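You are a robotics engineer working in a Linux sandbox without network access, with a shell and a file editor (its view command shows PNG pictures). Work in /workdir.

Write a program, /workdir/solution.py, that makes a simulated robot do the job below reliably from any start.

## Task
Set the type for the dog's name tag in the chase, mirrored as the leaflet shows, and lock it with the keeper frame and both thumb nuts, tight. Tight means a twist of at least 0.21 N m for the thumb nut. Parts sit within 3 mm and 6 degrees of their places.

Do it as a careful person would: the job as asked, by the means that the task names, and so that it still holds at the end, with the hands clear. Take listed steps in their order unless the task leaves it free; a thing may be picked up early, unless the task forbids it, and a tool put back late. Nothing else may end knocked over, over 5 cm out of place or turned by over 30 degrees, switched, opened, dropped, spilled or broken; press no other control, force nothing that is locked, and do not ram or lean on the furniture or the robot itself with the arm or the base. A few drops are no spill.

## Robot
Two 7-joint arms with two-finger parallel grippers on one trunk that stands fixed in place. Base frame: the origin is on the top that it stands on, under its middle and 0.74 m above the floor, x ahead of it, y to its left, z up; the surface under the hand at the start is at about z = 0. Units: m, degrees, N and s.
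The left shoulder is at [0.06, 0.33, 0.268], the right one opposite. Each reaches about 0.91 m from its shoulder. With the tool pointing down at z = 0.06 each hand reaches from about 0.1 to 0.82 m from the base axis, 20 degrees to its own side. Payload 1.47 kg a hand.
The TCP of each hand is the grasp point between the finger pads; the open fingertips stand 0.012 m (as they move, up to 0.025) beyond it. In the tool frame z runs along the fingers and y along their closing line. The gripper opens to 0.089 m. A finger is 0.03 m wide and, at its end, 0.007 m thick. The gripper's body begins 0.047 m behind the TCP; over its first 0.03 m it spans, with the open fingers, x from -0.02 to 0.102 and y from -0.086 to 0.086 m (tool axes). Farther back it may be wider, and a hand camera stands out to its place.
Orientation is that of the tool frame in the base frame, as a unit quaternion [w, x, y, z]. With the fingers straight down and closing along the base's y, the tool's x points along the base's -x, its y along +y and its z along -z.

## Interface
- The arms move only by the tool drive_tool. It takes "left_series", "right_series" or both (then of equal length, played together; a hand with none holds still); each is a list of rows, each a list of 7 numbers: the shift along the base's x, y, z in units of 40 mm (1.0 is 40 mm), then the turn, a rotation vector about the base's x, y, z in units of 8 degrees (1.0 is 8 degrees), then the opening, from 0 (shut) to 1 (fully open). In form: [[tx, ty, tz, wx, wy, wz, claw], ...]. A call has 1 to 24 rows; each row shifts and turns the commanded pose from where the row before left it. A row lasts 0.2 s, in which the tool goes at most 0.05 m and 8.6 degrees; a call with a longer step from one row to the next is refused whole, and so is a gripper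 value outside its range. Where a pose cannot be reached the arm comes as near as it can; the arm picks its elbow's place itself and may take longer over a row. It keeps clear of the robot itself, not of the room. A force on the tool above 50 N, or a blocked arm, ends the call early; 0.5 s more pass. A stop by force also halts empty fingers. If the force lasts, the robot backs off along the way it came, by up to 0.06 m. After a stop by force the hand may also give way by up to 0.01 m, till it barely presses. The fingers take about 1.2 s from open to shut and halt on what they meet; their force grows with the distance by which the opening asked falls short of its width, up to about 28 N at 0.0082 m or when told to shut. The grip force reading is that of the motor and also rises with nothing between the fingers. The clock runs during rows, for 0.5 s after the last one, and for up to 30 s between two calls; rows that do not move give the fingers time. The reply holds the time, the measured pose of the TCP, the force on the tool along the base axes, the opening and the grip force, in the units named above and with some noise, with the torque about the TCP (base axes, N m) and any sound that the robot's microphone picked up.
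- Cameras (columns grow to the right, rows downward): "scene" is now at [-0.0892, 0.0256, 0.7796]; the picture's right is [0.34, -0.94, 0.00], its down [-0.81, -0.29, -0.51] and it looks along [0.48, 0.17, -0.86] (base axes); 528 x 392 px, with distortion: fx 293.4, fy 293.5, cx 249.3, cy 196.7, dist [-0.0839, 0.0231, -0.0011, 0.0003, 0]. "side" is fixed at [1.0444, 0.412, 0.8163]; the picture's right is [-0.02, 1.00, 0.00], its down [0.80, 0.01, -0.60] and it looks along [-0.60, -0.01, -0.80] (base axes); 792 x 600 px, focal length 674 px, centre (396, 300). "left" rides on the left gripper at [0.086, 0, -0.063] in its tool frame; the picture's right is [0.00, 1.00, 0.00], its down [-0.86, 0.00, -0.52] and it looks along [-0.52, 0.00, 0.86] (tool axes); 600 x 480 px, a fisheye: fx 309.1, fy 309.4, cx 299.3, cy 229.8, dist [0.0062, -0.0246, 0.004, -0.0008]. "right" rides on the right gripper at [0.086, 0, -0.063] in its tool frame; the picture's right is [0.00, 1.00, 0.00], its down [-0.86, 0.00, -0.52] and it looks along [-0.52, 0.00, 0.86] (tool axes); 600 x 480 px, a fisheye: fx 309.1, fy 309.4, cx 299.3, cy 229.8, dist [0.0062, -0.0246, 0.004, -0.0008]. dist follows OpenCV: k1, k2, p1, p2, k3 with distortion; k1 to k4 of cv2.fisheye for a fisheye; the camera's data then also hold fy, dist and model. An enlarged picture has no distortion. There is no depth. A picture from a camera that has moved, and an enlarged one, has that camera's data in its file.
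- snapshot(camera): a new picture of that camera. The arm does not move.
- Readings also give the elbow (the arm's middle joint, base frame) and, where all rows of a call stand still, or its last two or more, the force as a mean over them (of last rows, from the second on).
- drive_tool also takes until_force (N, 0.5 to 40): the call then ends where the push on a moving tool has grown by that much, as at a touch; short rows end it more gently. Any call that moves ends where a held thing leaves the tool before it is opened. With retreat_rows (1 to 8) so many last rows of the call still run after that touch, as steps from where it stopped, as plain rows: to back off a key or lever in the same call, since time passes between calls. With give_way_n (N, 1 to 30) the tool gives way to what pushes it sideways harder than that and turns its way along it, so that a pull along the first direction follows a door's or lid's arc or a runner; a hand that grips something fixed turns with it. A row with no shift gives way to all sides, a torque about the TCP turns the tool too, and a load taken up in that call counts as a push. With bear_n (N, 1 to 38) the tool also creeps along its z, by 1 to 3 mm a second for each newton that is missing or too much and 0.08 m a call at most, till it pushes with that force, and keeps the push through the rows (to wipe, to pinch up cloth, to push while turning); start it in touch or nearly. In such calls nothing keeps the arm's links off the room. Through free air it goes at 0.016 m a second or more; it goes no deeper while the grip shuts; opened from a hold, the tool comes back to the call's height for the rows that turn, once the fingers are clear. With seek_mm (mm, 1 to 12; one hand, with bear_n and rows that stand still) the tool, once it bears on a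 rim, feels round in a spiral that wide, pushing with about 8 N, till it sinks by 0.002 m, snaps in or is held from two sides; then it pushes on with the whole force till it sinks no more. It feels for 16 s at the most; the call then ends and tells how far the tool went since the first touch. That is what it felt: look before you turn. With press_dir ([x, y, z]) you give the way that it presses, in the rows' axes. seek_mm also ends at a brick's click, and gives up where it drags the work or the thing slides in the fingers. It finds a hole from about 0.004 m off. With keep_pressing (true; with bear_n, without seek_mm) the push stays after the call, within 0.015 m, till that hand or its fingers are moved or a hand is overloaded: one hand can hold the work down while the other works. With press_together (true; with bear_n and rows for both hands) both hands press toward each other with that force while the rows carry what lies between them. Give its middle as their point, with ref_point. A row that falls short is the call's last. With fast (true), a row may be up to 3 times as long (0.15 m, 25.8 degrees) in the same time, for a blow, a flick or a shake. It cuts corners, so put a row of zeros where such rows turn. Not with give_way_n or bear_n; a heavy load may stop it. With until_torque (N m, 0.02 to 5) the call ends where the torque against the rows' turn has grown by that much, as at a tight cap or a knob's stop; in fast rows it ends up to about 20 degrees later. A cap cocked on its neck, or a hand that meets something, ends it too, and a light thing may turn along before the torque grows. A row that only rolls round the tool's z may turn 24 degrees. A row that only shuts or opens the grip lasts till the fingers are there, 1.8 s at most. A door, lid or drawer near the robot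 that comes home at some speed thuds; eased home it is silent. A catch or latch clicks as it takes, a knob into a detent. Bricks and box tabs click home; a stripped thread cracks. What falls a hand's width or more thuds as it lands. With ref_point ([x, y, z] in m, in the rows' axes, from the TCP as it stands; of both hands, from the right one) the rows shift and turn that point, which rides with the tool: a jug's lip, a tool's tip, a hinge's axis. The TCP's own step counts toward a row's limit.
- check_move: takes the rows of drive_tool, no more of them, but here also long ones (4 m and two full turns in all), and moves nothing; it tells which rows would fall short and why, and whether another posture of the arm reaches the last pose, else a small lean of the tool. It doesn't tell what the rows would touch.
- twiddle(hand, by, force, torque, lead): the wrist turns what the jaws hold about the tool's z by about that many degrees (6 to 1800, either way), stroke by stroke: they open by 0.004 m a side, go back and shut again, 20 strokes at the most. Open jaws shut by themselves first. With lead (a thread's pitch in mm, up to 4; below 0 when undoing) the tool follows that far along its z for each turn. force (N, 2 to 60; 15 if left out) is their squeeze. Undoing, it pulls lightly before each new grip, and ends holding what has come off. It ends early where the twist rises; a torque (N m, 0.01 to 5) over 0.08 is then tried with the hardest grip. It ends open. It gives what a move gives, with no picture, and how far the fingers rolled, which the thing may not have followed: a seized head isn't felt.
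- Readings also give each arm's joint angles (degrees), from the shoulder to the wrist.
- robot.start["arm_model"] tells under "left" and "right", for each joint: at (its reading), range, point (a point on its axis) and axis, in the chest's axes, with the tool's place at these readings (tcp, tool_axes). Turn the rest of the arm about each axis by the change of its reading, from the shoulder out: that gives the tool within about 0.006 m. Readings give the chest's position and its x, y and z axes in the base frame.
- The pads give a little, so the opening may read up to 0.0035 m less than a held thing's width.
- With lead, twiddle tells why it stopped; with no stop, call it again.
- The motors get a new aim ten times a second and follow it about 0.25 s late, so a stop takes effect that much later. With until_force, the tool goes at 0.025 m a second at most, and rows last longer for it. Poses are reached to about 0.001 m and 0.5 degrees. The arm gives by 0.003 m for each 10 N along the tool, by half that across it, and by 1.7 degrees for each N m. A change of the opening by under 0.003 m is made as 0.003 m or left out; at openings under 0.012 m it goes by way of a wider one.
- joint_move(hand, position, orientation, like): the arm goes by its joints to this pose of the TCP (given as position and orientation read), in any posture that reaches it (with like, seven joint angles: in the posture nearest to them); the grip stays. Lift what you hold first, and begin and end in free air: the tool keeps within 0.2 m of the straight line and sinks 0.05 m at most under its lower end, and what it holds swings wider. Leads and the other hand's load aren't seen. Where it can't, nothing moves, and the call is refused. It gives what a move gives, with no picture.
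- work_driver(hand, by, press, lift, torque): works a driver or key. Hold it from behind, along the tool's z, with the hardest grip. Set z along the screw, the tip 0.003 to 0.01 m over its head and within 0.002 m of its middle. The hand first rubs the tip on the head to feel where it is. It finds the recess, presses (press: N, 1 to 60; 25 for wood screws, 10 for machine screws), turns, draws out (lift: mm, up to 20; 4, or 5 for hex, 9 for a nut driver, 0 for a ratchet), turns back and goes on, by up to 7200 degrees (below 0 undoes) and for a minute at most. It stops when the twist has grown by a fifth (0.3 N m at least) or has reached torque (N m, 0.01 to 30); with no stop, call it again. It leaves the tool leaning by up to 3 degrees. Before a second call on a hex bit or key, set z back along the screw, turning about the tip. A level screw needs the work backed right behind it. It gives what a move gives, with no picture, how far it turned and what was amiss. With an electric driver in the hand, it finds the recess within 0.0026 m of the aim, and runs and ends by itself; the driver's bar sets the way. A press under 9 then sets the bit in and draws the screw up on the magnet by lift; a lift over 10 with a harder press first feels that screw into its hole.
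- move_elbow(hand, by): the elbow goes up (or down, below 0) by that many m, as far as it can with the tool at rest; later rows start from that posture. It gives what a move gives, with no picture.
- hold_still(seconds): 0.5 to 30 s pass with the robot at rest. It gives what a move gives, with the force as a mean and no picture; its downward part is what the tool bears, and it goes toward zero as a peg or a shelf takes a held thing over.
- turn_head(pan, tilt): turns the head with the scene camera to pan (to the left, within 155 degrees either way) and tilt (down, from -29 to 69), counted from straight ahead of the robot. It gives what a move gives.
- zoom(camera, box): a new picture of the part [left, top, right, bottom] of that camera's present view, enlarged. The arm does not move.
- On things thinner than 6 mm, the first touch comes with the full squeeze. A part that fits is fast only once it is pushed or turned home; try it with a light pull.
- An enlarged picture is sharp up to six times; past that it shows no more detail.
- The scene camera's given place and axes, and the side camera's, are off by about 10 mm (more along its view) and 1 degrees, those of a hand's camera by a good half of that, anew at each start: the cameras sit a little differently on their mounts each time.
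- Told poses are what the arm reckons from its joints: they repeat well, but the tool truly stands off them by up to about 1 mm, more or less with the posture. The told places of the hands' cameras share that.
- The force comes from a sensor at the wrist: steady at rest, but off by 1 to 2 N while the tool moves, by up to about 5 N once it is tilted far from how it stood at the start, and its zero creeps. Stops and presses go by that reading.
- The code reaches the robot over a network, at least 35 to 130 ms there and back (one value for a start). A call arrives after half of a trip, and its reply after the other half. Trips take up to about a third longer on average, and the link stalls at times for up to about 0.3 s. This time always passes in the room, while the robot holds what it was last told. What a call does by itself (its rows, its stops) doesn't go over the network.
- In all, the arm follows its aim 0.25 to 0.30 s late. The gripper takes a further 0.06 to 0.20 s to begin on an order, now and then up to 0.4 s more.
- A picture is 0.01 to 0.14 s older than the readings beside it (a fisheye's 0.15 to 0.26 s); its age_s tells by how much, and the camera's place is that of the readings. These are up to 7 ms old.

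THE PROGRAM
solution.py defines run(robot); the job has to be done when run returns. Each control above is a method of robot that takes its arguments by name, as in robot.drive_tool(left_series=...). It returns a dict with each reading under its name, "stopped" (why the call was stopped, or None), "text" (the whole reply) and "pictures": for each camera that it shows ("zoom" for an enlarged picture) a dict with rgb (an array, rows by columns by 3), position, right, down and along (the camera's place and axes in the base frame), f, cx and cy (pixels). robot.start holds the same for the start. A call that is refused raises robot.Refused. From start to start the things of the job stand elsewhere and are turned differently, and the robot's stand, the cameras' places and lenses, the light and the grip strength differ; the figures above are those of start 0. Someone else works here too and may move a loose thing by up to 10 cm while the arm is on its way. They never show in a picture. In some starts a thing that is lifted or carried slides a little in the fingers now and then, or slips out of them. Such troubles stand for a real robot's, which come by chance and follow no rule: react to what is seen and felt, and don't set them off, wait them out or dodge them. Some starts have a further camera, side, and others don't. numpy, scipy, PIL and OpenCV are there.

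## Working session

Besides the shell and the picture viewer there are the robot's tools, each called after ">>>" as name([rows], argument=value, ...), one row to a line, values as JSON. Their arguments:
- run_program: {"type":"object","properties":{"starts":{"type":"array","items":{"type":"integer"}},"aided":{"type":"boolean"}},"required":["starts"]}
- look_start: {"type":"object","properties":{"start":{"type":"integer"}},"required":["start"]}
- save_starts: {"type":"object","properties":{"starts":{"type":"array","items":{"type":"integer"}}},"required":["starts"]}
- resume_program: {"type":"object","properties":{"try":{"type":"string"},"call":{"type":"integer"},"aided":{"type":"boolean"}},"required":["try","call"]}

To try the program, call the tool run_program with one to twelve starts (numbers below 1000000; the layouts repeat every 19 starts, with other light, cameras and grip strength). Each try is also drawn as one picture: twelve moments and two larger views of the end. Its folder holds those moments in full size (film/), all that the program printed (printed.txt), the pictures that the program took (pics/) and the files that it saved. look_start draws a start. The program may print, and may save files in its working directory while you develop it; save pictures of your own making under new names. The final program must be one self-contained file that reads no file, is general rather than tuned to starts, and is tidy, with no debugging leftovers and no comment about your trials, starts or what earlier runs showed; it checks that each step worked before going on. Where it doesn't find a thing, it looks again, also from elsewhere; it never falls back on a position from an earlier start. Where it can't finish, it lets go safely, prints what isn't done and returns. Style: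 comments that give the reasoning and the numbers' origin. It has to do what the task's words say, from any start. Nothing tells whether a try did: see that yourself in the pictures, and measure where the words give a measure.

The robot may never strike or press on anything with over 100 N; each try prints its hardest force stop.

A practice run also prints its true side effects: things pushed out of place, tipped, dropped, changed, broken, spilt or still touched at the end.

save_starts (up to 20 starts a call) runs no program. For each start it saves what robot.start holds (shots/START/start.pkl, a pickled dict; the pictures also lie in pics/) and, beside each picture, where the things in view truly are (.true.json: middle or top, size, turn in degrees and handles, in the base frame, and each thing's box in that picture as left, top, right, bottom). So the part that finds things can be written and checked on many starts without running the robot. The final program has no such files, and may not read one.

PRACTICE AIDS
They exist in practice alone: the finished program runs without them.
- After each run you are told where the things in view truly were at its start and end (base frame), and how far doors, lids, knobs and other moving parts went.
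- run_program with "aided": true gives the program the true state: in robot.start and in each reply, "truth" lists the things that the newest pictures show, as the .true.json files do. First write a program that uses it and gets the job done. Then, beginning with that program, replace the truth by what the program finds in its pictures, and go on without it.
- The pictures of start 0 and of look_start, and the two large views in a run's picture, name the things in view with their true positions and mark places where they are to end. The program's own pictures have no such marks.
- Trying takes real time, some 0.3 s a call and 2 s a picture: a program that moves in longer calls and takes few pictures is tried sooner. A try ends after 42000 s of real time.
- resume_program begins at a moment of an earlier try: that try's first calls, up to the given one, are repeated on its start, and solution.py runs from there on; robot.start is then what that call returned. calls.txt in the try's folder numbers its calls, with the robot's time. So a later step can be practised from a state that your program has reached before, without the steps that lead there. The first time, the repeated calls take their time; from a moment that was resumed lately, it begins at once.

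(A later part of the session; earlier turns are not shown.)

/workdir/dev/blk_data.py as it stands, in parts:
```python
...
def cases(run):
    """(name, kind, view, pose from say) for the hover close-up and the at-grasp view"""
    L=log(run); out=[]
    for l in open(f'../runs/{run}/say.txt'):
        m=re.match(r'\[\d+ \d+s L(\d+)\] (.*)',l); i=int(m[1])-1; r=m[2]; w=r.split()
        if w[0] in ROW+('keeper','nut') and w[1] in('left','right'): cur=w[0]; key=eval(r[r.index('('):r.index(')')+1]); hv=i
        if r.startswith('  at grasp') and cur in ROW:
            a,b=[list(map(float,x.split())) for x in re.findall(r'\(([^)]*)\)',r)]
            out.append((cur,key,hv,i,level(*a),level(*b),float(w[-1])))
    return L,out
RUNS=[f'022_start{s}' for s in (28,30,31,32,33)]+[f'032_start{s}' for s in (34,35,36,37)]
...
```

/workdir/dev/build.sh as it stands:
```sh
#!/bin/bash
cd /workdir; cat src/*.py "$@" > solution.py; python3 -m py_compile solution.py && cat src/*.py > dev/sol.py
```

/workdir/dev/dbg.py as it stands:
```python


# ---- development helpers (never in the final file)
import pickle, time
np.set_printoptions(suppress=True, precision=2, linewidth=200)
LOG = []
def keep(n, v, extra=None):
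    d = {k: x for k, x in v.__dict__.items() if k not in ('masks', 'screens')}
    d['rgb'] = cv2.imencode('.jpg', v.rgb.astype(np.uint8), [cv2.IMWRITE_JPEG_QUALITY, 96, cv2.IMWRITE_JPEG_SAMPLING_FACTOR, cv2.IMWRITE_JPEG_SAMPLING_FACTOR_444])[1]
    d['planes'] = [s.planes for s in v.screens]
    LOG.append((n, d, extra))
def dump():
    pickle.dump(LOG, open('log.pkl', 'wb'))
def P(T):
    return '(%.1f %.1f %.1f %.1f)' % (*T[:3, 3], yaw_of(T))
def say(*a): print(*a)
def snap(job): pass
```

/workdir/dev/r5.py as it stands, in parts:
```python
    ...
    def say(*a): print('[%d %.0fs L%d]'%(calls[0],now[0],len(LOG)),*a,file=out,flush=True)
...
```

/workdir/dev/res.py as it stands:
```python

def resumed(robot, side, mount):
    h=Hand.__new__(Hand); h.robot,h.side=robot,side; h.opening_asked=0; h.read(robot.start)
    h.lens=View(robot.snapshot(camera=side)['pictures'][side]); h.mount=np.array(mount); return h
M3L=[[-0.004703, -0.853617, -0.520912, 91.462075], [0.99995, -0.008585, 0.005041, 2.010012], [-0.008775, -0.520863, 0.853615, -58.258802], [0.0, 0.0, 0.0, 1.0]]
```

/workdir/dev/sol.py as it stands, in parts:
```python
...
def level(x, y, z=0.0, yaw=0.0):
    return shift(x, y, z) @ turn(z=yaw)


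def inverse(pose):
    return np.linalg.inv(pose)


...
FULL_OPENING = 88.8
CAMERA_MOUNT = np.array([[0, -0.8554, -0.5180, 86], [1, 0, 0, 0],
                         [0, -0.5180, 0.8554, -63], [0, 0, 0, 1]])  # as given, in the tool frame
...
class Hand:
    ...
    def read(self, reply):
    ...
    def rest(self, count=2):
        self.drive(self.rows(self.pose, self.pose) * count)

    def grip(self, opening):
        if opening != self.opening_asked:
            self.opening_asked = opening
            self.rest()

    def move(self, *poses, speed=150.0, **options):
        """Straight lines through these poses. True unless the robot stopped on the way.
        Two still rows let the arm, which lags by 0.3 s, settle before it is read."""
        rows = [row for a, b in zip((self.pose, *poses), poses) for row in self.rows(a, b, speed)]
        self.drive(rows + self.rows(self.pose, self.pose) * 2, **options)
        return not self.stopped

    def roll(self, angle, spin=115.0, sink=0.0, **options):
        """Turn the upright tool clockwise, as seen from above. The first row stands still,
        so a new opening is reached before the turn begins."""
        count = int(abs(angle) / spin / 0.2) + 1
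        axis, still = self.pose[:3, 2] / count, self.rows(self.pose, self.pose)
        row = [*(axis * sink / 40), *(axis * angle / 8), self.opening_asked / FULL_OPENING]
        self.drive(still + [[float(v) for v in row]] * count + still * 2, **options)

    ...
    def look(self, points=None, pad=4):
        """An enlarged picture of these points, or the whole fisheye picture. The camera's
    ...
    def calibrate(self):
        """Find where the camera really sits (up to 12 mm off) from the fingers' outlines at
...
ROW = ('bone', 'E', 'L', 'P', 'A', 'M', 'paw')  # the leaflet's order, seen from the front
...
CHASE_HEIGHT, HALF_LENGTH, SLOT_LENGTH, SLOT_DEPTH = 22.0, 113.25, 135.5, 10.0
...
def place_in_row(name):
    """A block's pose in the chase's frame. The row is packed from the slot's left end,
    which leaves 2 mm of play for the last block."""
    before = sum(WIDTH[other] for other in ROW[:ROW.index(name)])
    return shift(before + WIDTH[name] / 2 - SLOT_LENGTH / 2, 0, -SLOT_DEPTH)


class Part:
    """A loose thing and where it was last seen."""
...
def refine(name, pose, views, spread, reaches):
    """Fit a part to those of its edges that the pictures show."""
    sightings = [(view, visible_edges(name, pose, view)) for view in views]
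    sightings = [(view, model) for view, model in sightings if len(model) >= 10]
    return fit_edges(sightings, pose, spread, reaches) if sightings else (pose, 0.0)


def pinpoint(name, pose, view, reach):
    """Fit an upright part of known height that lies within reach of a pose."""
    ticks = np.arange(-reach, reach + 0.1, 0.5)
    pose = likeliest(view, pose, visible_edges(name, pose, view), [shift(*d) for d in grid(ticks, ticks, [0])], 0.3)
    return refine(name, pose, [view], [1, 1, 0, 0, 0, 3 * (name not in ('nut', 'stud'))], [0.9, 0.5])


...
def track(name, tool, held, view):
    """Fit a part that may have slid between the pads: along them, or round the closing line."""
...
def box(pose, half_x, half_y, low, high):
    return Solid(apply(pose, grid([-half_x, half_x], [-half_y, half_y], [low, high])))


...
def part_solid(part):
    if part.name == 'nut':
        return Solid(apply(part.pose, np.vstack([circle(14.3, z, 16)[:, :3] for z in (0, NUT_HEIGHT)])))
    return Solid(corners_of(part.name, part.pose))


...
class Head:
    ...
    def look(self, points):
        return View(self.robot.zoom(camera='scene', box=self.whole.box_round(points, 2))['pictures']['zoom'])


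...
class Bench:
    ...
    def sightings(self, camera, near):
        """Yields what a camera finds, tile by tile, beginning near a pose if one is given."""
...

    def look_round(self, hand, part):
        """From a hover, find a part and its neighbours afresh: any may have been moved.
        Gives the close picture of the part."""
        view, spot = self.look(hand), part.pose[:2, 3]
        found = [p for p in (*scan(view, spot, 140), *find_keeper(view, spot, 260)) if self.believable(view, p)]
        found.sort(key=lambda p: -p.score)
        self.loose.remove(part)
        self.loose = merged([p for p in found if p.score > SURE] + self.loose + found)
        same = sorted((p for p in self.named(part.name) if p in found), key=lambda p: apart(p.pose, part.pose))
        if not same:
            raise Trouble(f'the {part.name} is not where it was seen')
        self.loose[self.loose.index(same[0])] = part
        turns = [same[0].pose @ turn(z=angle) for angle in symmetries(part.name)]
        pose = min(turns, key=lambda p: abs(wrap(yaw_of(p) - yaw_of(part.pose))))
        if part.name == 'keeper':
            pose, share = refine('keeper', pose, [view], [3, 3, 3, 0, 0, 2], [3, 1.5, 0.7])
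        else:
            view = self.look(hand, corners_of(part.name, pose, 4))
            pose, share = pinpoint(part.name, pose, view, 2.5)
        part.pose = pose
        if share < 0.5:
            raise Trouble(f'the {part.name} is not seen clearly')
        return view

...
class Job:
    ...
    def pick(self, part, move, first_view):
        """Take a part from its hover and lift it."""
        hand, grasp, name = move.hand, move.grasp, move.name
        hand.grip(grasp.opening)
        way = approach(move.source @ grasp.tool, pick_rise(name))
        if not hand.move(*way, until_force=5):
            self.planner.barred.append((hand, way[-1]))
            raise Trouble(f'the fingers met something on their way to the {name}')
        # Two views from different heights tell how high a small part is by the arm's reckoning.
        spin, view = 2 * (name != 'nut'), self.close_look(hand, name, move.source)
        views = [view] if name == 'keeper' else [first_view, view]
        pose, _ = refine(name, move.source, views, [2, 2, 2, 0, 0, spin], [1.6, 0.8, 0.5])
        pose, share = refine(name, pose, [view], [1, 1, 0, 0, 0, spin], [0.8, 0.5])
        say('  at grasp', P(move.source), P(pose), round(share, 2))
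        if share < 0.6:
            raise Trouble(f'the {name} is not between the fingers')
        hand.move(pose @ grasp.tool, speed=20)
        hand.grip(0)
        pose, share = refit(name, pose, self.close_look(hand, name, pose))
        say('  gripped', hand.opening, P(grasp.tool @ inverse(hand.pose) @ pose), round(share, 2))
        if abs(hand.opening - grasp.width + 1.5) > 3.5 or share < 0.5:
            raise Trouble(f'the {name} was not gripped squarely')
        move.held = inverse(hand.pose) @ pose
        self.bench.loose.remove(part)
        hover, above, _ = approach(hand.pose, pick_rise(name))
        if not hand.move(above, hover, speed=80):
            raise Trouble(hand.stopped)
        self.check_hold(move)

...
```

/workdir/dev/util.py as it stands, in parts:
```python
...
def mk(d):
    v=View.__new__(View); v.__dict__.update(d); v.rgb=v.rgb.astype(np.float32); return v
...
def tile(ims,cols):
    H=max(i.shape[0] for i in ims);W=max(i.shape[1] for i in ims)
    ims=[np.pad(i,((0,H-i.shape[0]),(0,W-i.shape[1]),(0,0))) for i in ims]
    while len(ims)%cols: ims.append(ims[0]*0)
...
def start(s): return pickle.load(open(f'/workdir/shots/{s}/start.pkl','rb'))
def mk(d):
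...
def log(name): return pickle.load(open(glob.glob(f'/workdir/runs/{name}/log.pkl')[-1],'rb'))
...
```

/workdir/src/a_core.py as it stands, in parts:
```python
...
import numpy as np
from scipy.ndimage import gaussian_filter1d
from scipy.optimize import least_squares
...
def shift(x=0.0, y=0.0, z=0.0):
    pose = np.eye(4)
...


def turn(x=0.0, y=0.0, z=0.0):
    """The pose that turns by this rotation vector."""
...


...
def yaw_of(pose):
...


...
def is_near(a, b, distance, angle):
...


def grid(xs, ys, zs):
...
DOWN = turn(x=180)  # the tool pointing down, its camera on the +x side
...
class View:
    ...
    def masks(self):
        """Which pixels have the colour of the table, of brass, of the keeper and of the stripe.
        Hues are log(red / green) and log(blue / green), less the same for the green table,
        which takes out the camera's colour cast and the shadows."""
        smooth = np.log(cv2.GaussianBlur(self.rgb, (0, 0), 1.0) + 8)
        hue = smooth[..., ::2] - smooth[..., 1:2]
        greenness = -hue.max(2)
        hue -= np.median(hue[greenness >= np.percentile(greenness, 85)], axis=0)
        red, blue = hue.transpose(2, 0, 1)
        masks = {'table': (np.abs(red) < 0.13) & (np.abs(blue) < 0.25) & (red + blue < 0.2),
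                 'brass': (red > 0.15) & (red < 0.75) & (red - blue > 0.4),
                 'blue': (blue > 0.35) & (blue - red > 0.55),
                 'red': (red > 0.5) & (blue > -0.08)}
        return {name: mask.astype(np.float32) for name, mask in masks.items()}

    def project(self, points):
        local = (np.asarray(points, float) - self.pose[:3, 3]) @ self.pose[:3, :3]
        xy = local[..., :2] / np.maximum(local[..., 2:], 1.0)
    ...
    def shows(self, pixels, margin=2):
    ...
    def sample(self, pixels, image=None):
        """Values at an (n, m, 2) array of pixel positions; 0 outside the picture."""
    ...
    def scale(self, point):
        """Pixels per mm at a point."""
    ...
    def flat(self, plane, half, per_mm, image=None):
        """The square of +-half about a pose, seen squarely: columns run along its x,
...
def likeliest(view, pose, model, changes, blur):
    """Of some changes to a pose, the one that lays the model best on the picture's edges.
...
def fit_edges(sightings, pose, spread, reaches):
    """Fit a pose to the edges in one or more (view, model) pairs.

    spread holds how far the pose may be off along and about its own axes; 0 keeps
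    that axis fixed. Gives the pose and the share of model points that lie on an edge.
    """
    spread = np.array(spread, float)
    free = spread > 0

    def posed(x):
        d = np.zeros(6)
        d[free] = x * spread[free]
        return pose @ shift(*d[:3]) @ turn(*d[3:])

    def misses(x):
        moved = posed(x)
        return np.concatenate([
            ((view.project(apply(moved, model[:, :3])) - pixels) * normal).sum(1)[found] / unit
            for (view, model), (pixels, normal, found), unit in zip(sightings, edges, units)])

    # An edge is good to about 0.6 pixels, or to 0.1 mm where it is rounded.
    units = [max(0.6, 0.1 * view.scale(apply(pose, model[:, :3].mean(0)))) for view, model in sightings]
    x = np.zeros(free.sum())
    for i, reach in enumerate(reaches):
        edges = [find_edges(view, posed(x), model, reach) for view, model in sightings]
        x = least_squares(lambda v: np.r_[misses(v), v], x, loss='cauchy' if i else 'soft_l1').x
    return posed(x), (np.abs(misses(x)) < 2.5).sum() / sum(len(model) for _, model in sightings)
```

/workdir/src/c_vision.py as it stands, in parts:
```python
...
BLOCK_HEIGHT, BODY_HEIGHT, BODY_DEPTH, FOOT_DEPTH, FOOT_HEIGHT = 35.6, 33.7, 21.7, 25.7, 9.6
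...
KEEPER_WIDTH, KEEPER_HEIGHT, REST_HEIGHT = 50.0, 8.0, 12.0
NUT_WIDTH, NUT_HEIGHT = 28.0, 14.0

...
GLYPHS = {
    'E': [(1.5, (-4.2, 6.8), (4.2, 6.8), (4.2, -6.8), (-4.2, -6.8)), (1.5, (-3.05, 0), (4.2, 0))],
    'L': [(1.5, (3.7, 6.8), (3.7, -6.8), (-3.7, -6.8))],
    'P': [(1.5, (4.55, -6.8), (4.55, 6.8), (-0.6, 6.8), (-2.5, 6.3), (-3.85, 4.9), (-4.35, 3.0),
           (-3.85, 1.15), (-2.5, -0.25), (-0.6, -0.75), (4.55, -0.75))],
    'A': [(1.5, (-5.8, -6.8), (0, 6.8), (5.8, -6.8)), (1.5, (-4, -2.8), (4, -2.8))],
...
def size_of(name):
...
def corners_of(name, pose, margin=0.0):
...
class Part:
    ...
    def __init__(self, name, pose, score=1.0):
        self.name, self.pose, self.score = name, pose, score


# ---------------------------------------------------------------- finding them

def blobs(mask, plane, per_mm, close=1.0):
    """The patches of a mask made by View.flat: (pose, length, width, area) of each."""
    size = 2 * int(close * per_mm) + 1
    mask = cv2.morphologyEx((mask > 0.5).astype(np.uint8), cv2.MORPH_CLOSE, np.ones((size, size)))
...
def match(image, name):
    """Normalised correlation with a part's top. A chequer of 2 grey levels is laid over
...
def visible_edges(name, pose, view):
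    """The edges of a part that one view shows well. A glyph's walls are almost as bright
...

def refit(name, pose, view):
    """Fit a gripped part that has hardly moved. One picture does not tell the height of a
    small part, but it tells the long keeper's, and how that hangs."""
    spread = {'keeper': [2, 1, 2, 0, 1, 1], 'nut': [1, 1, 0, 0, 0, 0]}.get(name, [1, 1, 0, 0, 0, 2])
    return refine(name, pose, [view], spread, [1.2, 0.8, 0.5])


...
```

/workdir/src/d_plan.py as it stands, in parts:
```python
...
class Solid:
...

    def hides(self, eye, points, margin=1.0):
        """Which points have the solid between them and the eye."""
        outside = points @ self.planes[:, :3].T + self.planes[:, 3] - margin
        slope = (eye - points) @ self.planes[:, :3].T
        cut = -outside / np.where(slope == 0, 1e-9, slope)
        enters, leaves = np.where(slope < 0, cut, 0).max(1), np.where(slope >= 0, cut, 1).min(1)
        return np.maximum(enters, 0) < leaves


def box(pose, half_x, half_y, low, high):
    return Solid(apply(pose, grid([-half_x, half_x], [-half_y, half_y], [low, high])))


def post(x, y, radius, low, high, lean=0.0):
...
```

View /workdir/dev/v.png

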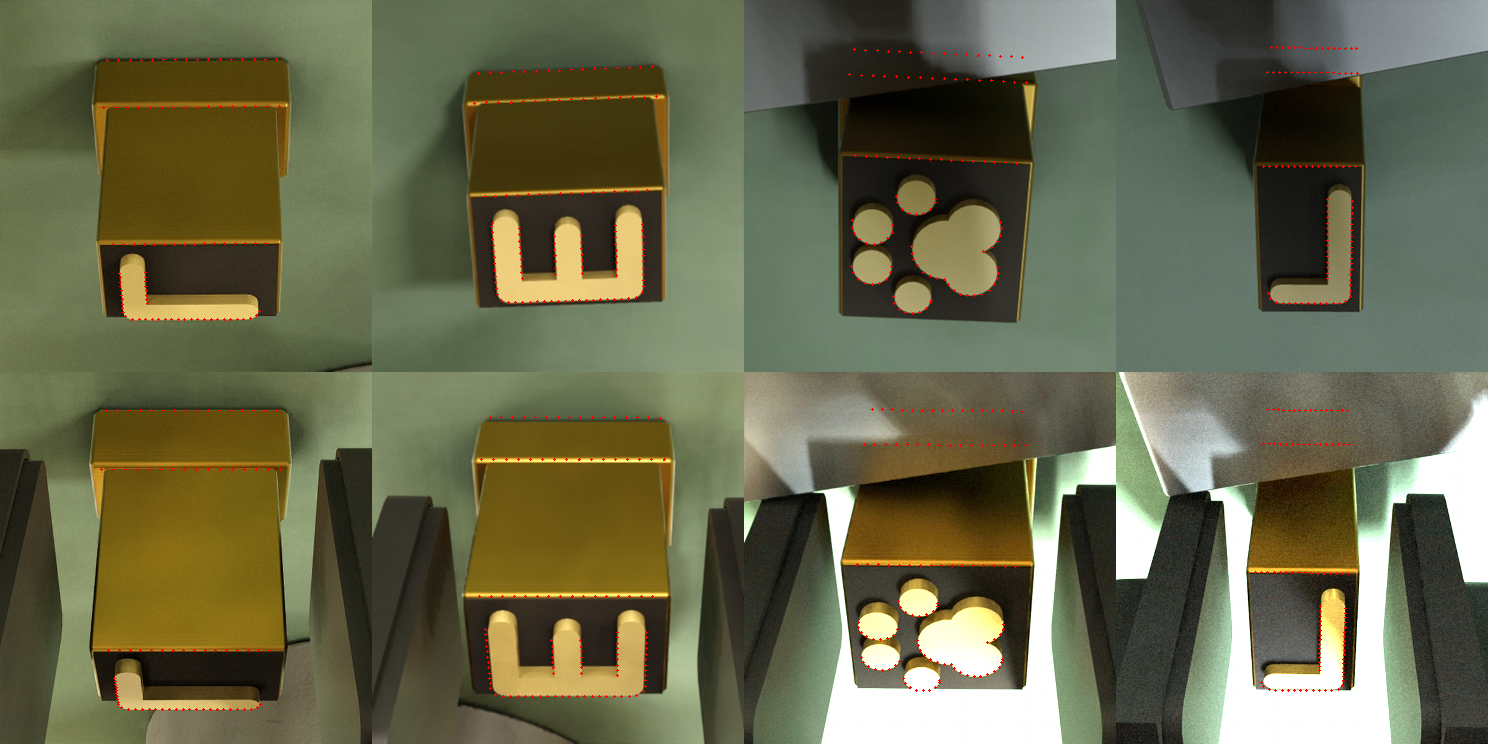

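```bash
cd /workdir/dev && cat > t.py <<'EOF'
from blk_data import *
CH={'022_start28':(362,247,-135),'022_start33':(620,-68,0),'032_start35':(250,-203,-45)}
def E(C,T):
    d=inverse(C)@T; return np.r_[d[:3,3],Rotation.from_matrix(d[:3,:3]).as_rotvec(degrees=True)]
Z=[];N=[]
for run in RUNS:
    L,cs=cases(run); c=CH.get(run,(320,-203,-45)); C=level(c[0],c[1],22,c[2])
    for name,key,hv,i,a,b,sh in cs:
        scr=[box(C,HALF_LENGTH,35,-22,0)]+[part_solid(Part(q,C@place_in_row(q))) for q in ROW[:ROW.index(name)]]
        def V(k): v=mk(L[k][1]); v.screens+=scr; return v
        p0,s0=pinpoint(name,a,V(hv),2.5)
        p1,s1=refine(name,p0,[V(i)],[2,2,1.5,0,0,2],[1.6,.8,.5])
        if s1<0.5: continue
        Z.append((p1[2,3],s1,*E(p0,p1)[:2]))
        p2,s2=refine(name,p1,[V(i+1)],[1,1,0.5,0,0,2],[1.2,.8,.5]); held=inverse(L[i+1][2])@p2; k=i+2; out=''
        while k<len(L) and not L[k][0].startswith(('look_round','close_look/set_block')):
            if 'check_hold' in L[k][0]:
                T=L[k][2]; v=V(k); q,s=refine(name,T@held,[v],[1,1,1,0,0,1],[1.2,.8,.5]); e=E(T@held,q)
                if s<0.8 or np.linalg.norm(e[:3])>0.9:
                    q2,s3=track(name,T,held,v); out+=f' | {k} {e[:3].round(1)} {s:.2f} -> {E(T@held,q2)[[0,1,2,3,4]].round(1)} {s3:.2f}'; held=inverse(T)@q2
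                else: N.append(np.r_[e[:3],s])
            k+=1
        if out or s1<0.85: print(run,name,key[:2],round(s1,2),round(s2,2),out)
Z=np.array(Z);N=np.array(N); print(Z.mean(0),Z.std(0),Z.min(0),Z.max(0)); print(len(N),N.mean(0),N.std(0))
EOF
python3 t.py
```

```text
022_start28 L (180, 0) 1.0 1.0  | 32 [ 1.  -0.1 -0.6] 1.00 -> [  7.8  -0.1  -0.7   0.  -11.4] 1.00
022_start28 M (180, 0) 0.99 1.0  | 71 [-2.3  0.2  1.7] 0.67 -> [-8.8 -0.3  5.4  0.   3.9] 0.73
022_start30 E (0, 0) 0.97 0.92  | 21 [-2.7 -0.  -3.2] 0.58 -> [ 3.2 -0.  -3.   0.  -8.1] 0.87 | 22 [-0.8  0.  -0.4] 0.76 -> [-2.7 -0.   0.3 -0.   6.5] 0.97
022_start30 L (180, -15) 0.75 0.65  | 29 [-2.5  0.6  2.2] 0.90 -> [-2.4  0.5  2.   0.   0.3] 0.82
022_start30 M (180, 0) 0.92 0.93  | 73 [-2.9  0.4  2.4] 0.73 -> [-9.4  0.3  6.5  0.   3.7] 0.78
022_start30 paw (180, 0) 0.96 0.96  | 80 [ 0.2 -0.1  0.3] 0.16 -> [ 0.3  0.1 -3.6 -0.  -1.1] 0.98
022_start31 E (180, -15) 0.85 0.86 
022_start31 L (180, 0) 0.99 0.99  | 34 [-2.1  0.6  0.8] 0.47 -> [ 0.   0.1 -2.2  0.  -1.2] 0.96
022_start31 A (180, 0) 0.99 0.98  | 56 [ 0.4  0.  -1.7] 0.83 -> [ 0.2  0.  -1.1 -0.  -1. ] 0.96 | 60 [-1.7  0.2  1.3] 0.81 -> [ 0.   0.1  0.5 -0.  -1.2] 0.79
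022_start31 M (180, 0) 0.97 1.0  | 71 [-2.   0.4  1.5] 0.68 -> [-9.5  0.2  5.8 -0.   4.2] 0.84
022_start31 paw (180, 0) 1.0 1.0  | 90 [ 0.8  0.  -0.6] 0.98 -> [ 0.7 -0.  -0.6 -0.   0.1] 0.98
022_start33 L (90, 0) 0.76 0.71  | 27 [-0.  -1.5 -1.3] 0.56 -> [-1.2 -1.5 -0.9 -1.   0. ] 1.00
022_start33 L (180, 0) 0.95 0.97  | 38 [-4.3  0.3  3.6] 0.95 -> [ 4.7 -0.1 -0.6  0.  -7.1] 1.00
022_start33 P (180, 0) 0.94 0.86  | 49 [ 1.   0.1 -0.8] 0.98 -> [ 2.8  0.2 -1.7  0.  -1.3] 0.98
022_start33 A (180, 0) 1.0 0.99  | 60 [-2.8  0.2  2.2] 0.79 -> [ 0.1  0.1  0.7  0.  -1.8] 0.81
022_start33 M (180, 0) 1.0 1.0  | 71 [ 1.7 -0.1 -1.4] 0.98 -> [ 0.7 -0.1 -0.8 -0.   0.5] 0.97
022_start33 paw (180, 0) 1.0 1.0  | 82 [ 0.9  0.  -0.6] 1.00 -> [ 0.8  0.  -0.6 -0.   0.1] 1.00
032_start34 L (180, 0) 1.0 0.99  | 41 [-3.5  0.5  3.2] 0.94 -> [ 1.2 -0.1 -0.5  0.  -1.2] 1.00
032_start34 P (0, 0) 0.99 0.97  | 53 [-1.  -0.  -0.6] 0.99 -> [-3.3  0.  -1.6 -0.   1.3] 0.99
032_start34 A (0, -15) 0.83 0.83 
032_start34 A (0, 0) 0.99 0.99  | 75 [-0.9 -0.  -0.5] 1.00 -> [-1.3 -0.  -0.7 -0.   0.2] 1.00
032_start35 bone (0, -15) 0.76 0.77  | 5 [-0.6 -0.  -0.3] 0.77 -> [-0.7 -0.  -0.6 -0.  -0.6] 0.84 | 6 [-0.1 -0.  -0.2] 0.77 -> [ 0.1 -0.   0.1 -0.   0.5] 0.78
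032_start36 L (0, 0) 0.83 0.83 
032_start36 M (180, 0) 0.99 0.94  | 71 [-2.8  0.3  1.9] 0.69 -> [-10.3  -0.1   6.    0.    3.8] 0.76
032_start37 E (0, 0) 0.83 0.8 
032_start37 P (180, -25) 0.67 0.7  | 41 [ 0.6  0.1 -0.2] 0.77 -> [ 1.   0.1 -0.6  0.   1.3] 0.77 | 43 [-1.9  0.1  0.4] 0.94 -> [-1.8  0.1  0.3 -0.   0.4] 0.91
032_start37 P (180, 0) 0.99 0.96  | 56 [ 0.9  0.1 -0.7] 0.98 -> [ 2.   0.1 -1.1  0.  -0.9] 0.96
032_start37 A (180, 0) 1.0 1.0  | 68 [ 1.2 -0.1 -0.9] 1.00 -> [ 1.3 -0.1 -1.  -0.  -0. ] 1.00
032_start37 M (180, 0) 1.0 1.0  | 80 [ 1.5 -0.1 -1.2] 0.98 -> [ 0.8 -0.1 -0.8  0.   0.4] 0.98
032_start37 paw (180, 0) 1.0 0.99  | 92 [ 0.8 -0.  -0.5] 0.98 -> [ 0.8 -0.  -0.5  0.   0.1] 0.98
[-0.3   0.95 -0.07  0.05] [0.56 0.07 0.59 0.43] [-2.5   0.67 -0.97 -0.49] [2.91 1.   2.88 3.23]
277 [-0.02  0.   -0.1   0.97] [0.29 0.04 0.19 0.04]
```

```bash
cd /workdir && python3 - <<'EOF'
p='src/a_core.py'; s=open(p).read()
s=s.replace("""    free = spread > 0

    def posed(x):
        d = np.zeros(6)
        d[free] = x * spread[free]
        return pose @ shift(*d[:3]) @ turn(*d[3:])
""","""    free, pivot = spread > 0, shift(z=sightings[0][1][:, 2].mean())

    def posed(x):
        d = np.zeros(6)
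        d[free] = x * spread[free]
        return pose @ pivot @ shift(*d[:3]) @ turn(*d[3:]) @ inverse(pivot)
""")
open(p,'w').write(s)
p='src/c_vision.py'; s=open(p).read()
a=s.index("def refit")
s=s[:a]+'''def track(name, pose, closing, view):
    """Fit a gripped part anew. One picture can hardly tell a shift along its line of sight,
    so the fit allows only what the pads do: sliding down, and swinging round the closing
    line (given in the part's frame)."""
    drops = [shift(z=-drop) for drop in np.arange(-1.2, 12, 0.4)]
    pose = likeliest(view, pose, visible_edges(name, pose, view), drops, 0.3)
    x, y, _ = np.abs(closing).round()
    swings = [0, 0, 0] if name == 'nut' else [0.7 * x, 0.7 * y, 1]
    return refine(name, pose, [view], [0.5 * x, 0.5 * y, 2, *swings], [1.2, 0.8, 0.5])
'''
open(p,'w').write(s)
EOF
dev/build.sh dev/dbg.py dev/r5.py; cd dev; cat > t.py <<'EOF'
from blk_data import *
CH={'022_start28':(362,247,-135),'022_start33':(620,-68,0),'032_start35':(250,-203,-45)}
def E(C,T):
    d=inverse(C)@T; return np.r_[d[:3,3],Rotation.from_matrix(d[:3,:3]).as_rotvec(degrees=True)]
N={}
for run in RUNS+['021_start27']:
    L=log(run); c=CH.get(run,(320,-203,-45)); C=level(c[0],c[1],22,c[2]); cs=[]
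    for l in open(f'../runs/{run}/say.txt'):
        m=re.match(r'\[\d+ \d+s L(\d+)\] (.*)',l); i=int(m[1])-1; r=m[2]; w=r.split()
        if w[0] in ROW+('keeper','nut') and w[1] in('left','right'): cur=w[0]; key=eval(r[r.index('('):r.index(')')+1]); hv=i
        if r.startswith('  at grasp'): cs.append((cur,key,hv,i,level(*map(float,re.findall(r'\(([^)]*)\)',r)[0].split()))))
    for name,key,hv,i,a in cs:
        scr=[box(C,HALF_LENGTH,35,-22,0)]+[part_solid(Part(q,C@place_in_row(q))) for q in (ROW[:ROW.index(name)] if name in ROW else ROW)]
        def V(k): v=mk(L[k][1]); v.screens+=scr; return v
        sp=2*(name!='nut')
        p0=refine(name,a,[V(hv)],[3,3,3,0,0,2],[3,1.5,.7])[0] if name=='keeper' else pinpoint(name,a,V(hv),2.5)[0]
        p1,s1=refine(name,p0,[V(i)] if name=='keeper' else [V(hv),V(i)],[2,2,2,0,0,sp],[1.6,.8,.5]); p1,s1=refine(name,p1,[V(i)],[1,1,0,0,0,sp],[.8,.5])
        if s1<0.5: continue
        p2,s2=refine(name,p1,[V(i+1)],[1,1,0,0,0,sp],[1.2,.8,.5]); held=inverse(L[i+1][2])@p2; k=i+2; out=''
        while k<len(L) and not L[k][0].startswith(('look_round','close_look/set_block')):
            if 'check_hold' in L[k][0]:
                T=L[k][2]; q,s=track(name,T@held,held[1,:3],V(k)); e=E(T@held,q)
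                if s<0.65 or not is_near(q,T@held,0.8,1.2): out+=f' | {k} {e[[0,1,2,4,5]].round(1)} {s:.2f}'; held=inverse(T)@q
                else: N.setdefault(name if name not in ROW else 'b',[]).append(np.r_[e,s])
            k+=1
        if out or s1<0.75: print(run,name,key[:2],round(s1,2),round(s2,2),out)
for k,n in N.items(): n=np.array(n); print(k,len(n),n.mean(0),n.std(0))
EOF
python3 t.py
```

```text
022_start30 E (0, 0) 0.97 1.0  | 21 [ 1.3 -0.1 -2.7 -2.1 -0.2] 1.00 | 22 [-0.6  0.   0.2  1.2  0.1] 0.97 | 23 [ 0.9 -0.  -0.  -1.4  0.1] 1.00
022_start30 paw (180, 0) 0.99 0.98  | 80 [ 0.6  0.1 -3.8 -1.2  0.2] 0.98
022_start31 L (180, 0) 1.0 0.98  | 34 [ 0.5  0.  -2.8 -1.3 -0. ] 0.96
022_start31 A (180, 0) 0.99 0.99  | 56 [ 0.4  0.  -1.3 -0.9  0.2] 0.97 | 60 [ 1.4 -0.  -0.1 -2.2 -0.3] 0.82
022_start33 L (90, 0) 0.86 0.98  | 27 [-0.  -0.6  0.2 -0.  -0.2] 0.98
022_start33 L (180, 0) 0.92 0.83  | 38 [ 2.1 -0.  -0.3 -3.4  0. ] 0.96
022_start33 A (180, 0) 1.0 0.99  | 60 [ 1.5  0.  -0.2 -2.5 -0.1] 0.84
032_start34 E (180, 0) 0.65 0.69  | 24 [ 0.7 -0.  -0.1 -1.5 -0. ] 0.77 | 26 [-1.6  0.   0.3  2.6  0.2] 0.83 | 29 [ 1.8 -0.  -0.2 -2.9 -0. ] 0.95
032_start34 L (180, 0) 0.91 0.99  | 41 [ 2.7 -0.1 -0.2 -4.4 -0. ] 0.98
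032_start34 keeper (0, 0.0) 0.92 0.95  | 118 [-0.  -0.   0.9  0.1  0.2] 0.83
032_start35 bone (0, -15) 0.72 0.73  | 5 [ 0.3 -0.  -0.2 -0.8  0.3] 0.60 | 6 [-0.5 -0.   0.2  1.3 -0.2] 0.76
032_start37 P (180, -25) 0.77 0.7  | 43 [-0.9  0.2 -0.3  1.9  0.1] 0.96
021_start27 A (180, 0) 1.0 0.99  | 53 [ 0.9 -0.1 -0.  -1.5 -0.3] 0.98 | 54 [ 1.9 -0.  -0.1 -3.  -1. ] 0.82
021_start27 paw (180, 0) 0.85 0.76  | 75 [ 1.3 -0.   0.1 -2.1 -0.2] 1.00
b 315 [-0.05 -0.    0.03 -0.    0.1  -0.07  0.95] [0.23 0.04 0.08 0.06 0.44 0.26 0.06]
keeper 50 [ 0.03  0.04 -0.09 -0.   -0.26 -0.    0.84] [0.04 0.11 0.33 0.   0.34 0.1  0.06]
nut 76 [ 0.    0.   -0.04  0.   -0.   -0.    0.98] [0.   0.03 0.13 0.   0.   0.   0.03]
```

```bash
cd /workdir && python3 - <<'EOF'
p='src/c_vision.py'; s=open(p).read()
a=s.index("def track")
s=s[:a]+'''def track(name, pose, view):
    """Fit a gripped part anew. One picture can hardly tell a shift along its line of sight,
    so the fit allows only what the pads do: the part slides down, and the long keeper tips."""
    drops = [shift(z=-drop) for drop in np.arange(-1.2, 12, 0.4)]
    pose = likeliest(view, pose, visible_edges(name, pose, view), drops, 0.3)
    return refine(name, pose, [view], [0, 0.3, 2, 0, 0.7 * (name == 'keeper'), name != 'nut'], [1.2, 0.8, 0.5])
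'''
open(p,'w').write(s)
EOF
dev/build.sh dev/dbg.py dev/r5.py; cd dev; sed -i 's/track(name,T@held,held\[1,:3\],V(k))/track(name,T@held,V(k))/' t.py; sed -i 's/^        if s1<0.5: continue/        if s1<0.5: continue\n        p5,s5=refine(name,p0,[V(i)],[2,2,1,0,0,sp],[1.6,.8,.5])\n        if name!="keeper" and not key[1]: N.setdefault("z"+(name if name=="nut" else ""),[]).append((p1[2,3],p5[2,3],p5[2,3]-p1[2,3],s1,s5))\n        if name!="keeper" and abs(p5[2,3]-p1[2,3])>.7: print("   Z",run,name,key[:2],P(p0),P(p1),P(p5),round(s1,2),round(s5,2))/' t.py; python3 t.py
```

```text
022_start30 E (0, 0) 0.97 1.0  | 21 [ 0.  -0.1 -2.6  0.  -0.5] 0.95
   Z 022_start30 L (180, -15) (110.8 28.0 0.0 174.3) (110.7 28.1 -0.2 174.2) (107.9 28.8 -2.5 174.3) 0.81 0.75
022_start30 paw (180, 0) 0.99 0.98  | 80 [ 0.   0.1 -3.9  0.   0.5] 0.74
   Z 022_start30 nut (0, 0.0) (557.5 -439.5 0.0 0.0) (557.3 -439.5 0.2 0.0) (556.2 -439.5 -0.9 0.0) 1.0 0.99
   Z 022_start30 nut (0, 0.0) (556.9 -439.1 0.0 0.0) (556.7 -438.9 -0.1 0.0) (556.0 -438.9 -0.8 0.0) 1.0 0.97
   Z 022_start30 nut (0, 0.0) (557.7 -438.3 0.0 0.0) (557.5 -438.4 0.2 0.0) (556.4 -438.3 -0.9 0.0) 1.0 0.97
   Z 022_start30 nut (0, 0.0) (558.2 -438.7 0.0 0.0) (558.0 -438.4 -0.0 0.0) (557.2 -438.4 -0.8 0.0) 1.0 1.0
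   Z 022_start30 nut (0, 0.0) (559.8 -437.7 0.0 0.0) (559.5 -437.8 -0.2 0.0) (558.8 -437.8 -0.9 0.0) 0.99 0.99
022_start31 L (180, 0) 1.0 0.98  | 34 [ 0.  -0.  -2.9  0.  -0.1] 0.72
022_start31 P (180, 0) 1.0 0.78  | 44 [-0.  -0.  -0.2  0.   1.5] 0.78 | 45 [ 0.  -0.  -0.1 -0.  -1.6] 0.78
022_start31 A (180, 0) 0.99 0.99  | 56 [ 0.   0.  -1.3  0.  -0.1] 0.87
   Z 022_start31 nut (0, 0.0) (450.9 -354.8 0.0 0.0) (450.5 -355.1 -0.4 0.0) (449.7 -355.1 -1.2 0.0) 1.0 0.97
   Z 022_start33 L (90, 0) (521.9 -117.9 0.0 -11.6) (521.6 -117.6 0.5 -11.4) (523.4 -115.0 2.9 -11.3) 0.86 0.75
022_start33 L (90, 0) 0.86 0.98  | 27 [ 0.  -1.  -0.8 -0.   0. ] 0.83
   Z 022_start33 L (180, 0) (564.2 -177.2 0.0 -150.1) (564.5 -177.4 0.4 -149.7) (563.7 -177.7 -0.3 -149.9) 0.92 0.95
022_start33 L (180, 0) 0.92 0.83  | 34 [ 0.  -0.   0.  -0.  -1.3] 0.82 | 38 [ 0.   0.  -0.1  0.   1.3] 0.73
   Z 022_start33 nut (0, 35) (892.9 -188.5 0.0 0.0) (892.7 -188.4 0.5 0.0) (892.6 -188.4 -0.3 0.0) 0.99 1.0
   Z 022_start33 nut (0, 0.0) (621.2 -175.4 0.0 60.0) (621.3 -175.6 0.0 60.0) (620.9 -176.3 -0.7 60.0) 0.99 0.99
   Z 032_start34 E (180, 0) (24.7 -98.8 0.0 122.8) (24.8 -99.4 1.2 122.7) (24.0 -98.1 -0.2 122.9) 0.65 0.98
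032_start34 E (180, 0) 0.65 0.69  | 23 [ 0.  -0.1  0.  -0.   0.2] 0.63
032_start34 keeper (0, 0.0) 0.92 0.95  | 118 [-0.  -0.   0.8  0.1  0.2] 0.83
032_start35 bone (0, -15) 0.72 0.73 
   Z 032_start36 nut (0, 0.0) (490.6 -287.9 0.0 0.0) (490.7 -288.0 0.6 0.0) (489.7 -287.9 -0.2 0.0) 0.99 1.0
   Z 021_start27 nut (0, 0.0) (433.6 -53.9 0.0 100.0) (433.6 -53.1 0.6 100.0) (433.4 -52.1 1.6 100.0) 0.94 1.0
   Z 021_start27 nut (0, 0.0) (434.2 -463.9 0.0 0.0) (435.0 -463.9 0.9 0.0) (435.8 -463.8 1.6 0.0) 0.97 0.99
z 67 [ 0.01 -0.14 -0.15  0.96  0.97] [0.44 0.62 0.47 0.06 0.05]
b 325 [-0.   -0.    0.    0.    0.   -0.09  0.95] [0.   0.05 0.09 0.   0.   0.31 0.07]
keeper 50 [ 0.03  0.04 -0.09 -0.   -0.26 -0.    0.84] [0.04 0.11 0.33 0.   0.33 0.1  0.06]
znut 30 [-0.21 -0.56 -0.35  0.99  0.99] [0.49 0.72 0.47 0.01 0.01]
nut 76 [ 0.    0.   -0.04  0.   -0.   -0.    0.98] [0.   0.03 0.13 0.   0.   0.   0.03]
```

```bash
cd /workdir && cp -r src src_bak1 && python3 - <<'EOF'
p='src/a_core.py'; s=open(p).read()
s=s.replace("""                 'red': (red > 0.5) & (blue > -0.08)}
""","""                 'red': (red > 0.5) & (blue > -0.08)}
        plain, light = ~np.any(list(masks.values()), 0), smooth.mean(2)
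        masks['dark'] = plain & (light < np.median(light[greenness > np.median(greenness)]) - 0.55)
        masks['grey'] = plain & ~masks['dark']
""").replace("Which pixels have the colour of the table, of brass, of the keeper and of the stripe.","Which pixels have the colour of the table, brass, the keeper or the stripe, or none.")
open(p,'w').write(s)

p='src/c_vision.py'; s=open(p).read()
s=s.replace("NUT_WIDTH, NUT_HEIGHT = 28.0, 14.0","NUT_WIDTH, NUT_HEIGHT, BOSS_HEIGHT = 28.0, 14.0, 5.0")
s=s.replace("""        self.name, self.pose, self.score = name, pose, score
""","""        self.name, self.pose, self.score = name, pose, score

    @property
    def is_standing(self):
        \"\"\"Upright on the table, or the keeper on its rest.\"\"\"
        height, tilt = (REST_HEIGHT, 1.5) if self.name == 'keeper' else (0, 8)
        return self.pose[2, 3] < height + 3 and self.pose[2, 2] > np.cos(np.radians(tilt))
""")
open(p,'w').write(s)

p='src/d_plan.py'; s=open(p).read()
a=s.index("    def hides"); b=s.index("def box(")
s=s[:a]+'''    def entry(self, eye, rays, margin=0.0):
        """After how many of its lengths each ray from the eye enters; infinite if never."""
        normals = self.planes[:, :3].T
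        slope = rays @ normals + 1e-9
        cut = (margin - eye @ normals - self.planes[:, 3]) / slope
        enters, leaves = np.where(slope < 0, cut, 0).max(-1), np.where(slope > 0, cut, np.inf).min(-1)
        return np.where(enters < leaves, enters, np.inf)

    def hides(self, eye, points):
        return self.entry(eye, points - eye, 1.0) < 1


'''+s[b:]
open(p,'w').write(s)
EOF
cat > src/e_fallen.py <<'EOF'


# ---------------------------------------------------------------- fallen parts
# A part that slips out of the fingers may end on any face, on the chase or leaning on
# something. Its pose is found by comparing its outline with three pictures taken round it.

def pieces_of(name):
    """A part as convex solids in its own frame."""
    x, y, z = size_of(name)
    if name in GLYPHS:
        return [box(shift(), x / 2, y / 2, 0, 10), box(shift(), x / 2, BODY_DEPTH / 2, 0, BODY_HEIGHT + 0.5)]
    if name == 'nut':
        return [post(0, 0, 13.6, BOSS_HEIGHT, z), post(0, 0, 7, 0, BOSS_HEIGHT)]
    return [box(shift(), x / 2, y / 2, 0, z)]


def centre_of(name):
    return shift(z=size_of(name)[2] / 2)


class Clues:
    """What one picture says about a fallen part along the rays to some points: 1 where it has
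    the part's colour, -1 where it has not, and little where a known thing would look the same."""

    def __init__(self, name, view, points, solids, alike):
        self.name, self.eye = name, view.pose[:3, 3]
        self.rays = points - self.eye
        colour = view.masks[{'nut': 'grey', 'keeper': 'blue'}.get(name, 'brass')]
        size = int(1.35 * max(size_of(name)) * view.scale(points.mean(0)))
        wide = cv2.morphologyEx(colour, cv2.MORPH_OPEN, np.ones((size, size)), borderValue=0)  # floor, wall, paper
        pixels = view.project(points)
        own, dark, wide = (view.sample(pixels.reshape(-1, SAMPLES, 2), mask).ravel()
                           for mask in (colour, view.masks['dark'], cv2.dilate(wide, np.ones((7, 7)))))
        telling = (self.first(alike, 2.5) == np.inf) & (wide < 0.5)
        self.plain = (own * np.where(telling, 1, 0.1) - (1 - own)) * view.shows(pixels)
        self.dark = (np.clip(2 * dark + own, 0, 2) - 1) * view.shows(pixels) * np.where(telling, 1, 0.1)
        self.free = self.first(solids + view.screens, -0.5)

    def first(self, solids, margin):
        return np.min([np.full(len(self.rays), np.inf), *(s.entry(self.eye, self.rays, margin) for s in solids)], 0)

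    def agreement(self, poses, pieces):
        """For each pose, the sum of the clues that the part would cover, and their number.
        A block's top and a nut's bore are dark; the keeper's window tells nothing."""
        eye, rays = (self.eye - poses[:, None, :3, 3]) @ poses[:, :3, :3], self.rays @ poses[:, :3, :3]
        depth = np.min([piece.entry(eye, rays) for piece in pieces], 0)
        covered = depth < self.free
        x, y, z = np.moveaxis(eye + np.where(covered, depth, 0)[..., None] * rays, 2, 0)
        if self.name in GLYPHS:
            clues = np.where(z > BODY_HEIGHT, self.dark, self.plain)
        elif self.name == 'nut':
            clues = np.where(np.hypot(x, y) < 3.3, 3 * self.dark, self.plain)
        else:
            clues = np.where((np.abs(x) < 68) & (np.abs(y) < 11), 0, self.plain)
        return (clues * covered).sum(1), (np.abs(clues) * covered).sum(1)


SAMPLES = 48  # rays a side


def suspects(name, views, spot, half, solids, alike):
    """Places within half of a spot, likeliest first, where all pictures show the part's colour."""
    ticks, heights = np.linspace(-half, half, 2 * SAMPLES), np.arange(6, 60, 7)
    points = grid(ticks + spot[0], ticks + spot[1], heights)
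    points = points.reshape(len(ticks), len(ticks), -1, 3).transpose(2, 0, 1, 3).reshape(-1, 3)
    clues = [Clues(name, view, points, solids, alike) for view in views]
    votes = np.array([np.where(c.free < 1, 0, np.maximum(c.plain, np.minimum(c.dark, 0))) for c in clues])
    votes = np.where(votes.min(0) > -0.5, votes.mean(0), -0.3).reshape(len(heights), len(ticks), -1)
    spread = max(size_of(name)) / 5
    votes = gaussian_filter(votes, [0.7, *[spread / (ticks[1] - ticks[0])] * 2])
    for _ in range(3):
        best = votes.argmax()
        if votes.flat[best] < (-0.2 if name == 'keeper' else 0):
            return
        yield points[best]
        votes[np.linalg.norm((points - points[best])[:, :2], axis=1).reshape(votes.shape) < 6 * spread] = -1


def locate(name, views, spot, solids, alike):
    """The pose near a spot that agrees best with the pictures, and how well (1 at most).
    The best of 1200 random turns are each improved by ever smaller random steps."""
    reach, pieces, rng = 0.5 * np.linalg.norm(size_of(name)) + 10, pieces_of(name), np.random.default_rng(0)
    ticks, corners = np.linspace(-reach, reach, SAMPLES), corners_of(name, inverse(centre_of(name)), -2)
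    clues = []
    for view in views:
        across = np.linalg.svd((spot - view.pose[:3, 3])[None])[2][1:]
        clues.append(Clues(name, view, spot + grid(ticks, ticks, [0])[:, :2] @ across, solids, alike))

    def rate(middles):
        poses = middles @ inverse(centre_of(name))
        value, count = sum(np.hstack([c.agreement(chunk, pieces) for chunk in np.split(poses, len(poses) // 20)])
                           for c in clues)
        sunk = np.maximum(-(middles[:, 2, :3] @ corners.T + middles[:, 2, 3:]).min(1) - 1, 0)
        return value - 20 * sunk, count

    def steps(count, move, spin):
        step = np.tile(np.eye(4), (count, 1, 1))
        sizes = rng.normal(size=(count, 6)) * (rng.random((count, 6)) < 0.6)
        step[:, :3, 3] = sizes[:, :3] * move
        step[:, :3, :3] = Rotation.from_rotvec(sizes[:, 3:] * spin, degrees=True).as_matrix()
        step[0] = np.eye(4)
        return step

    middles = np.tile(shift(*spot), (1200, 1, 1))
    middles[:, :3, :3] = Rotation.random(1200, random_state=0).as_matrix()
    middles = middles[np.argsort(-rate(middles)[0])]
    for keep, size in ((24, 1), (24, 1), (16, 0.8), (16, 0.6), (12, 0.5), (12, 0.4), (8, 0.3), (6, 0.3), (6, 0.2),
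                       (4, 0.2), (4, 0.15), (4, 0.1), (2, 0.1), (2, 0.1), (2, 0.06), (2, 0.06)):
        trials = middles[:keep, None] @ steps(keep * 40, reach / 7 * size, 12 * size).reshape(keep, 40, 4, 4)
        trials[:, 0] = middles[:keep]
        values = rate(trials.reshape(-1, 4, 4))[0].reshape(keep, 40)
        middles = trials[np.arange(keep), values.argmax(1)][np.argsort(-values.max(1))]
    value, count = rate(np.tile(middles[0], (20, 1, 1)))
    return middles[0] @ inverse(centre_of(name)), value[0] / max(count[0], 200)
EOF
sed -i 's/from scipy.ndimage import gaussian_filter1d/from scipy.ndimage import gaussian_filter, gaussian_filter1d/' src/a_core.py
cat > dev/r7.py <<'EOF'
def run(robot):
    import os
    print(os.path.exists('/workdir/shots/16/start.pkl'), os.getcwd())
    h=resumed(robot,'left',CAMERA_MOUNT); h.kinematics=type('K',(),{'roll_sense':-1})
    print(h.joints, P(h.pose)); h.grip(FULL_OPENING); print(h.calibrate()); h.grip(FULL_OPENING)
    r=robot.snapshot(camera='left'); t=r['truth']; t=t['things'] if isinstance(t,dict) else t
    print([x for x in t if 'bone' in x['name']])
    h.move(shift(230,-181,125)@turn(z=yaw_of(h.pose))@DOWN)
    for a in (0,100,-200):
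        h.roll(a); print(h.joints[6]); keep('round',h.look(),h.pose); keep('zoom',h.look(grid([200,260],[-211,-151],[10,50])),h.pose)
    dump()
EOF
dev/build.sh dev/dbg.py dev/res.py dev/r7.py
```

```text
(no output)
```

>>> resume_program(try="032_start35", call=143, aided=true)

```text
start 35: the program ran to its end; ended at 149 s after 18 calls; force stops 0; side effects: none; picture: runs/033_start35/film.png
truly, at the start (base frame, m): paw block middle [0.334, -0.08, 0.018], turned -127.0 degrees; letter m block middle [0.188, 0.018, 0.018], turned 21.0 degrees; letter a block middle [0.235, -0.062, 0.018], turned 70.0 degrees; letter p block middle [-0.028, 0.112, 0.018], turned -116.0 degrees; letter l block middle [0.296, -0.144, 0.018], turned 33.0 degrees; letter e block middle [0.005, -0.173, 0.018], turned 108.0 degrees; bone block middle [0.12, 0.03, 0.018], turned -150.0 degrees; keeper frame middle [0.561, -0.331, 0.016], turned -53.0 degrees; thumb nut middle [0.427, -0.139, 0.007], turned -132.0 degrees; thumb nut middle [0.404, -0.234, 0.007], turned -164.0 degrees; leaflet middle [0.492, 0.054, 0.133], turned -39.0 degrees; frame rest middle [0.561, -0.331, 0.006], turned -53.0 degrees
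truly, at the end (base frame, m): paw block middle [0.334, -0.08, 0.018], turned -127.0 degrees; letter m block middle [0.188, 0.018, 0.018], turned 21.0 degrees; letter a block middle [0.235, -0.062, 0.018], turned 70.0 degrees; letter p block middle [-0.028, 0.112, 0.018], turned -116.0 degrees; letter l block middle [0.296, -0.144, 0.018], turned 33.0 degrees; letter e block middle [0.005, -0.173, 0.018], turned 108.0 degrees; bone block middle [0.23, -0.181, 0.029], turned 45.0 degrees; keeper frame middle [0.561, -0.331, 0.016], turned -53.0 degrees; thumb nut middle [0.427, -0.139, 0.007], turned -132.0 degrees; thumb nut middle [0.404, -0.234, 0.007], turned -164.0 degrees; letter t block middle [0.099, 0.081, 0.018], turned -43.0 degrees; leaflet middle [0.492, 0.054, 0.133], turned -39.0 degrees; frame rest middle [0.561, -0.331, 0.006], turned -53.0 degrees; leather name tag middle [0.178, 0.235, 0.002], turned -39.0 degrees
True /workdir/runs/033_start35
[ 71.2  17.2   2.2 114.9  -1.7  47.9  29.7] (211.6 -166.2 113.4 -44.7)
0.995
[{'name': 'bone block', 'centre': [0.23, -0.181, 0.029], 'size': [0.025, 0.026, 0.036], 'yaw': 45.0, 'tilt': 94, 'foot_top_z': [0.01, 0.048]}]
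27.7
-67.5
123.5
```

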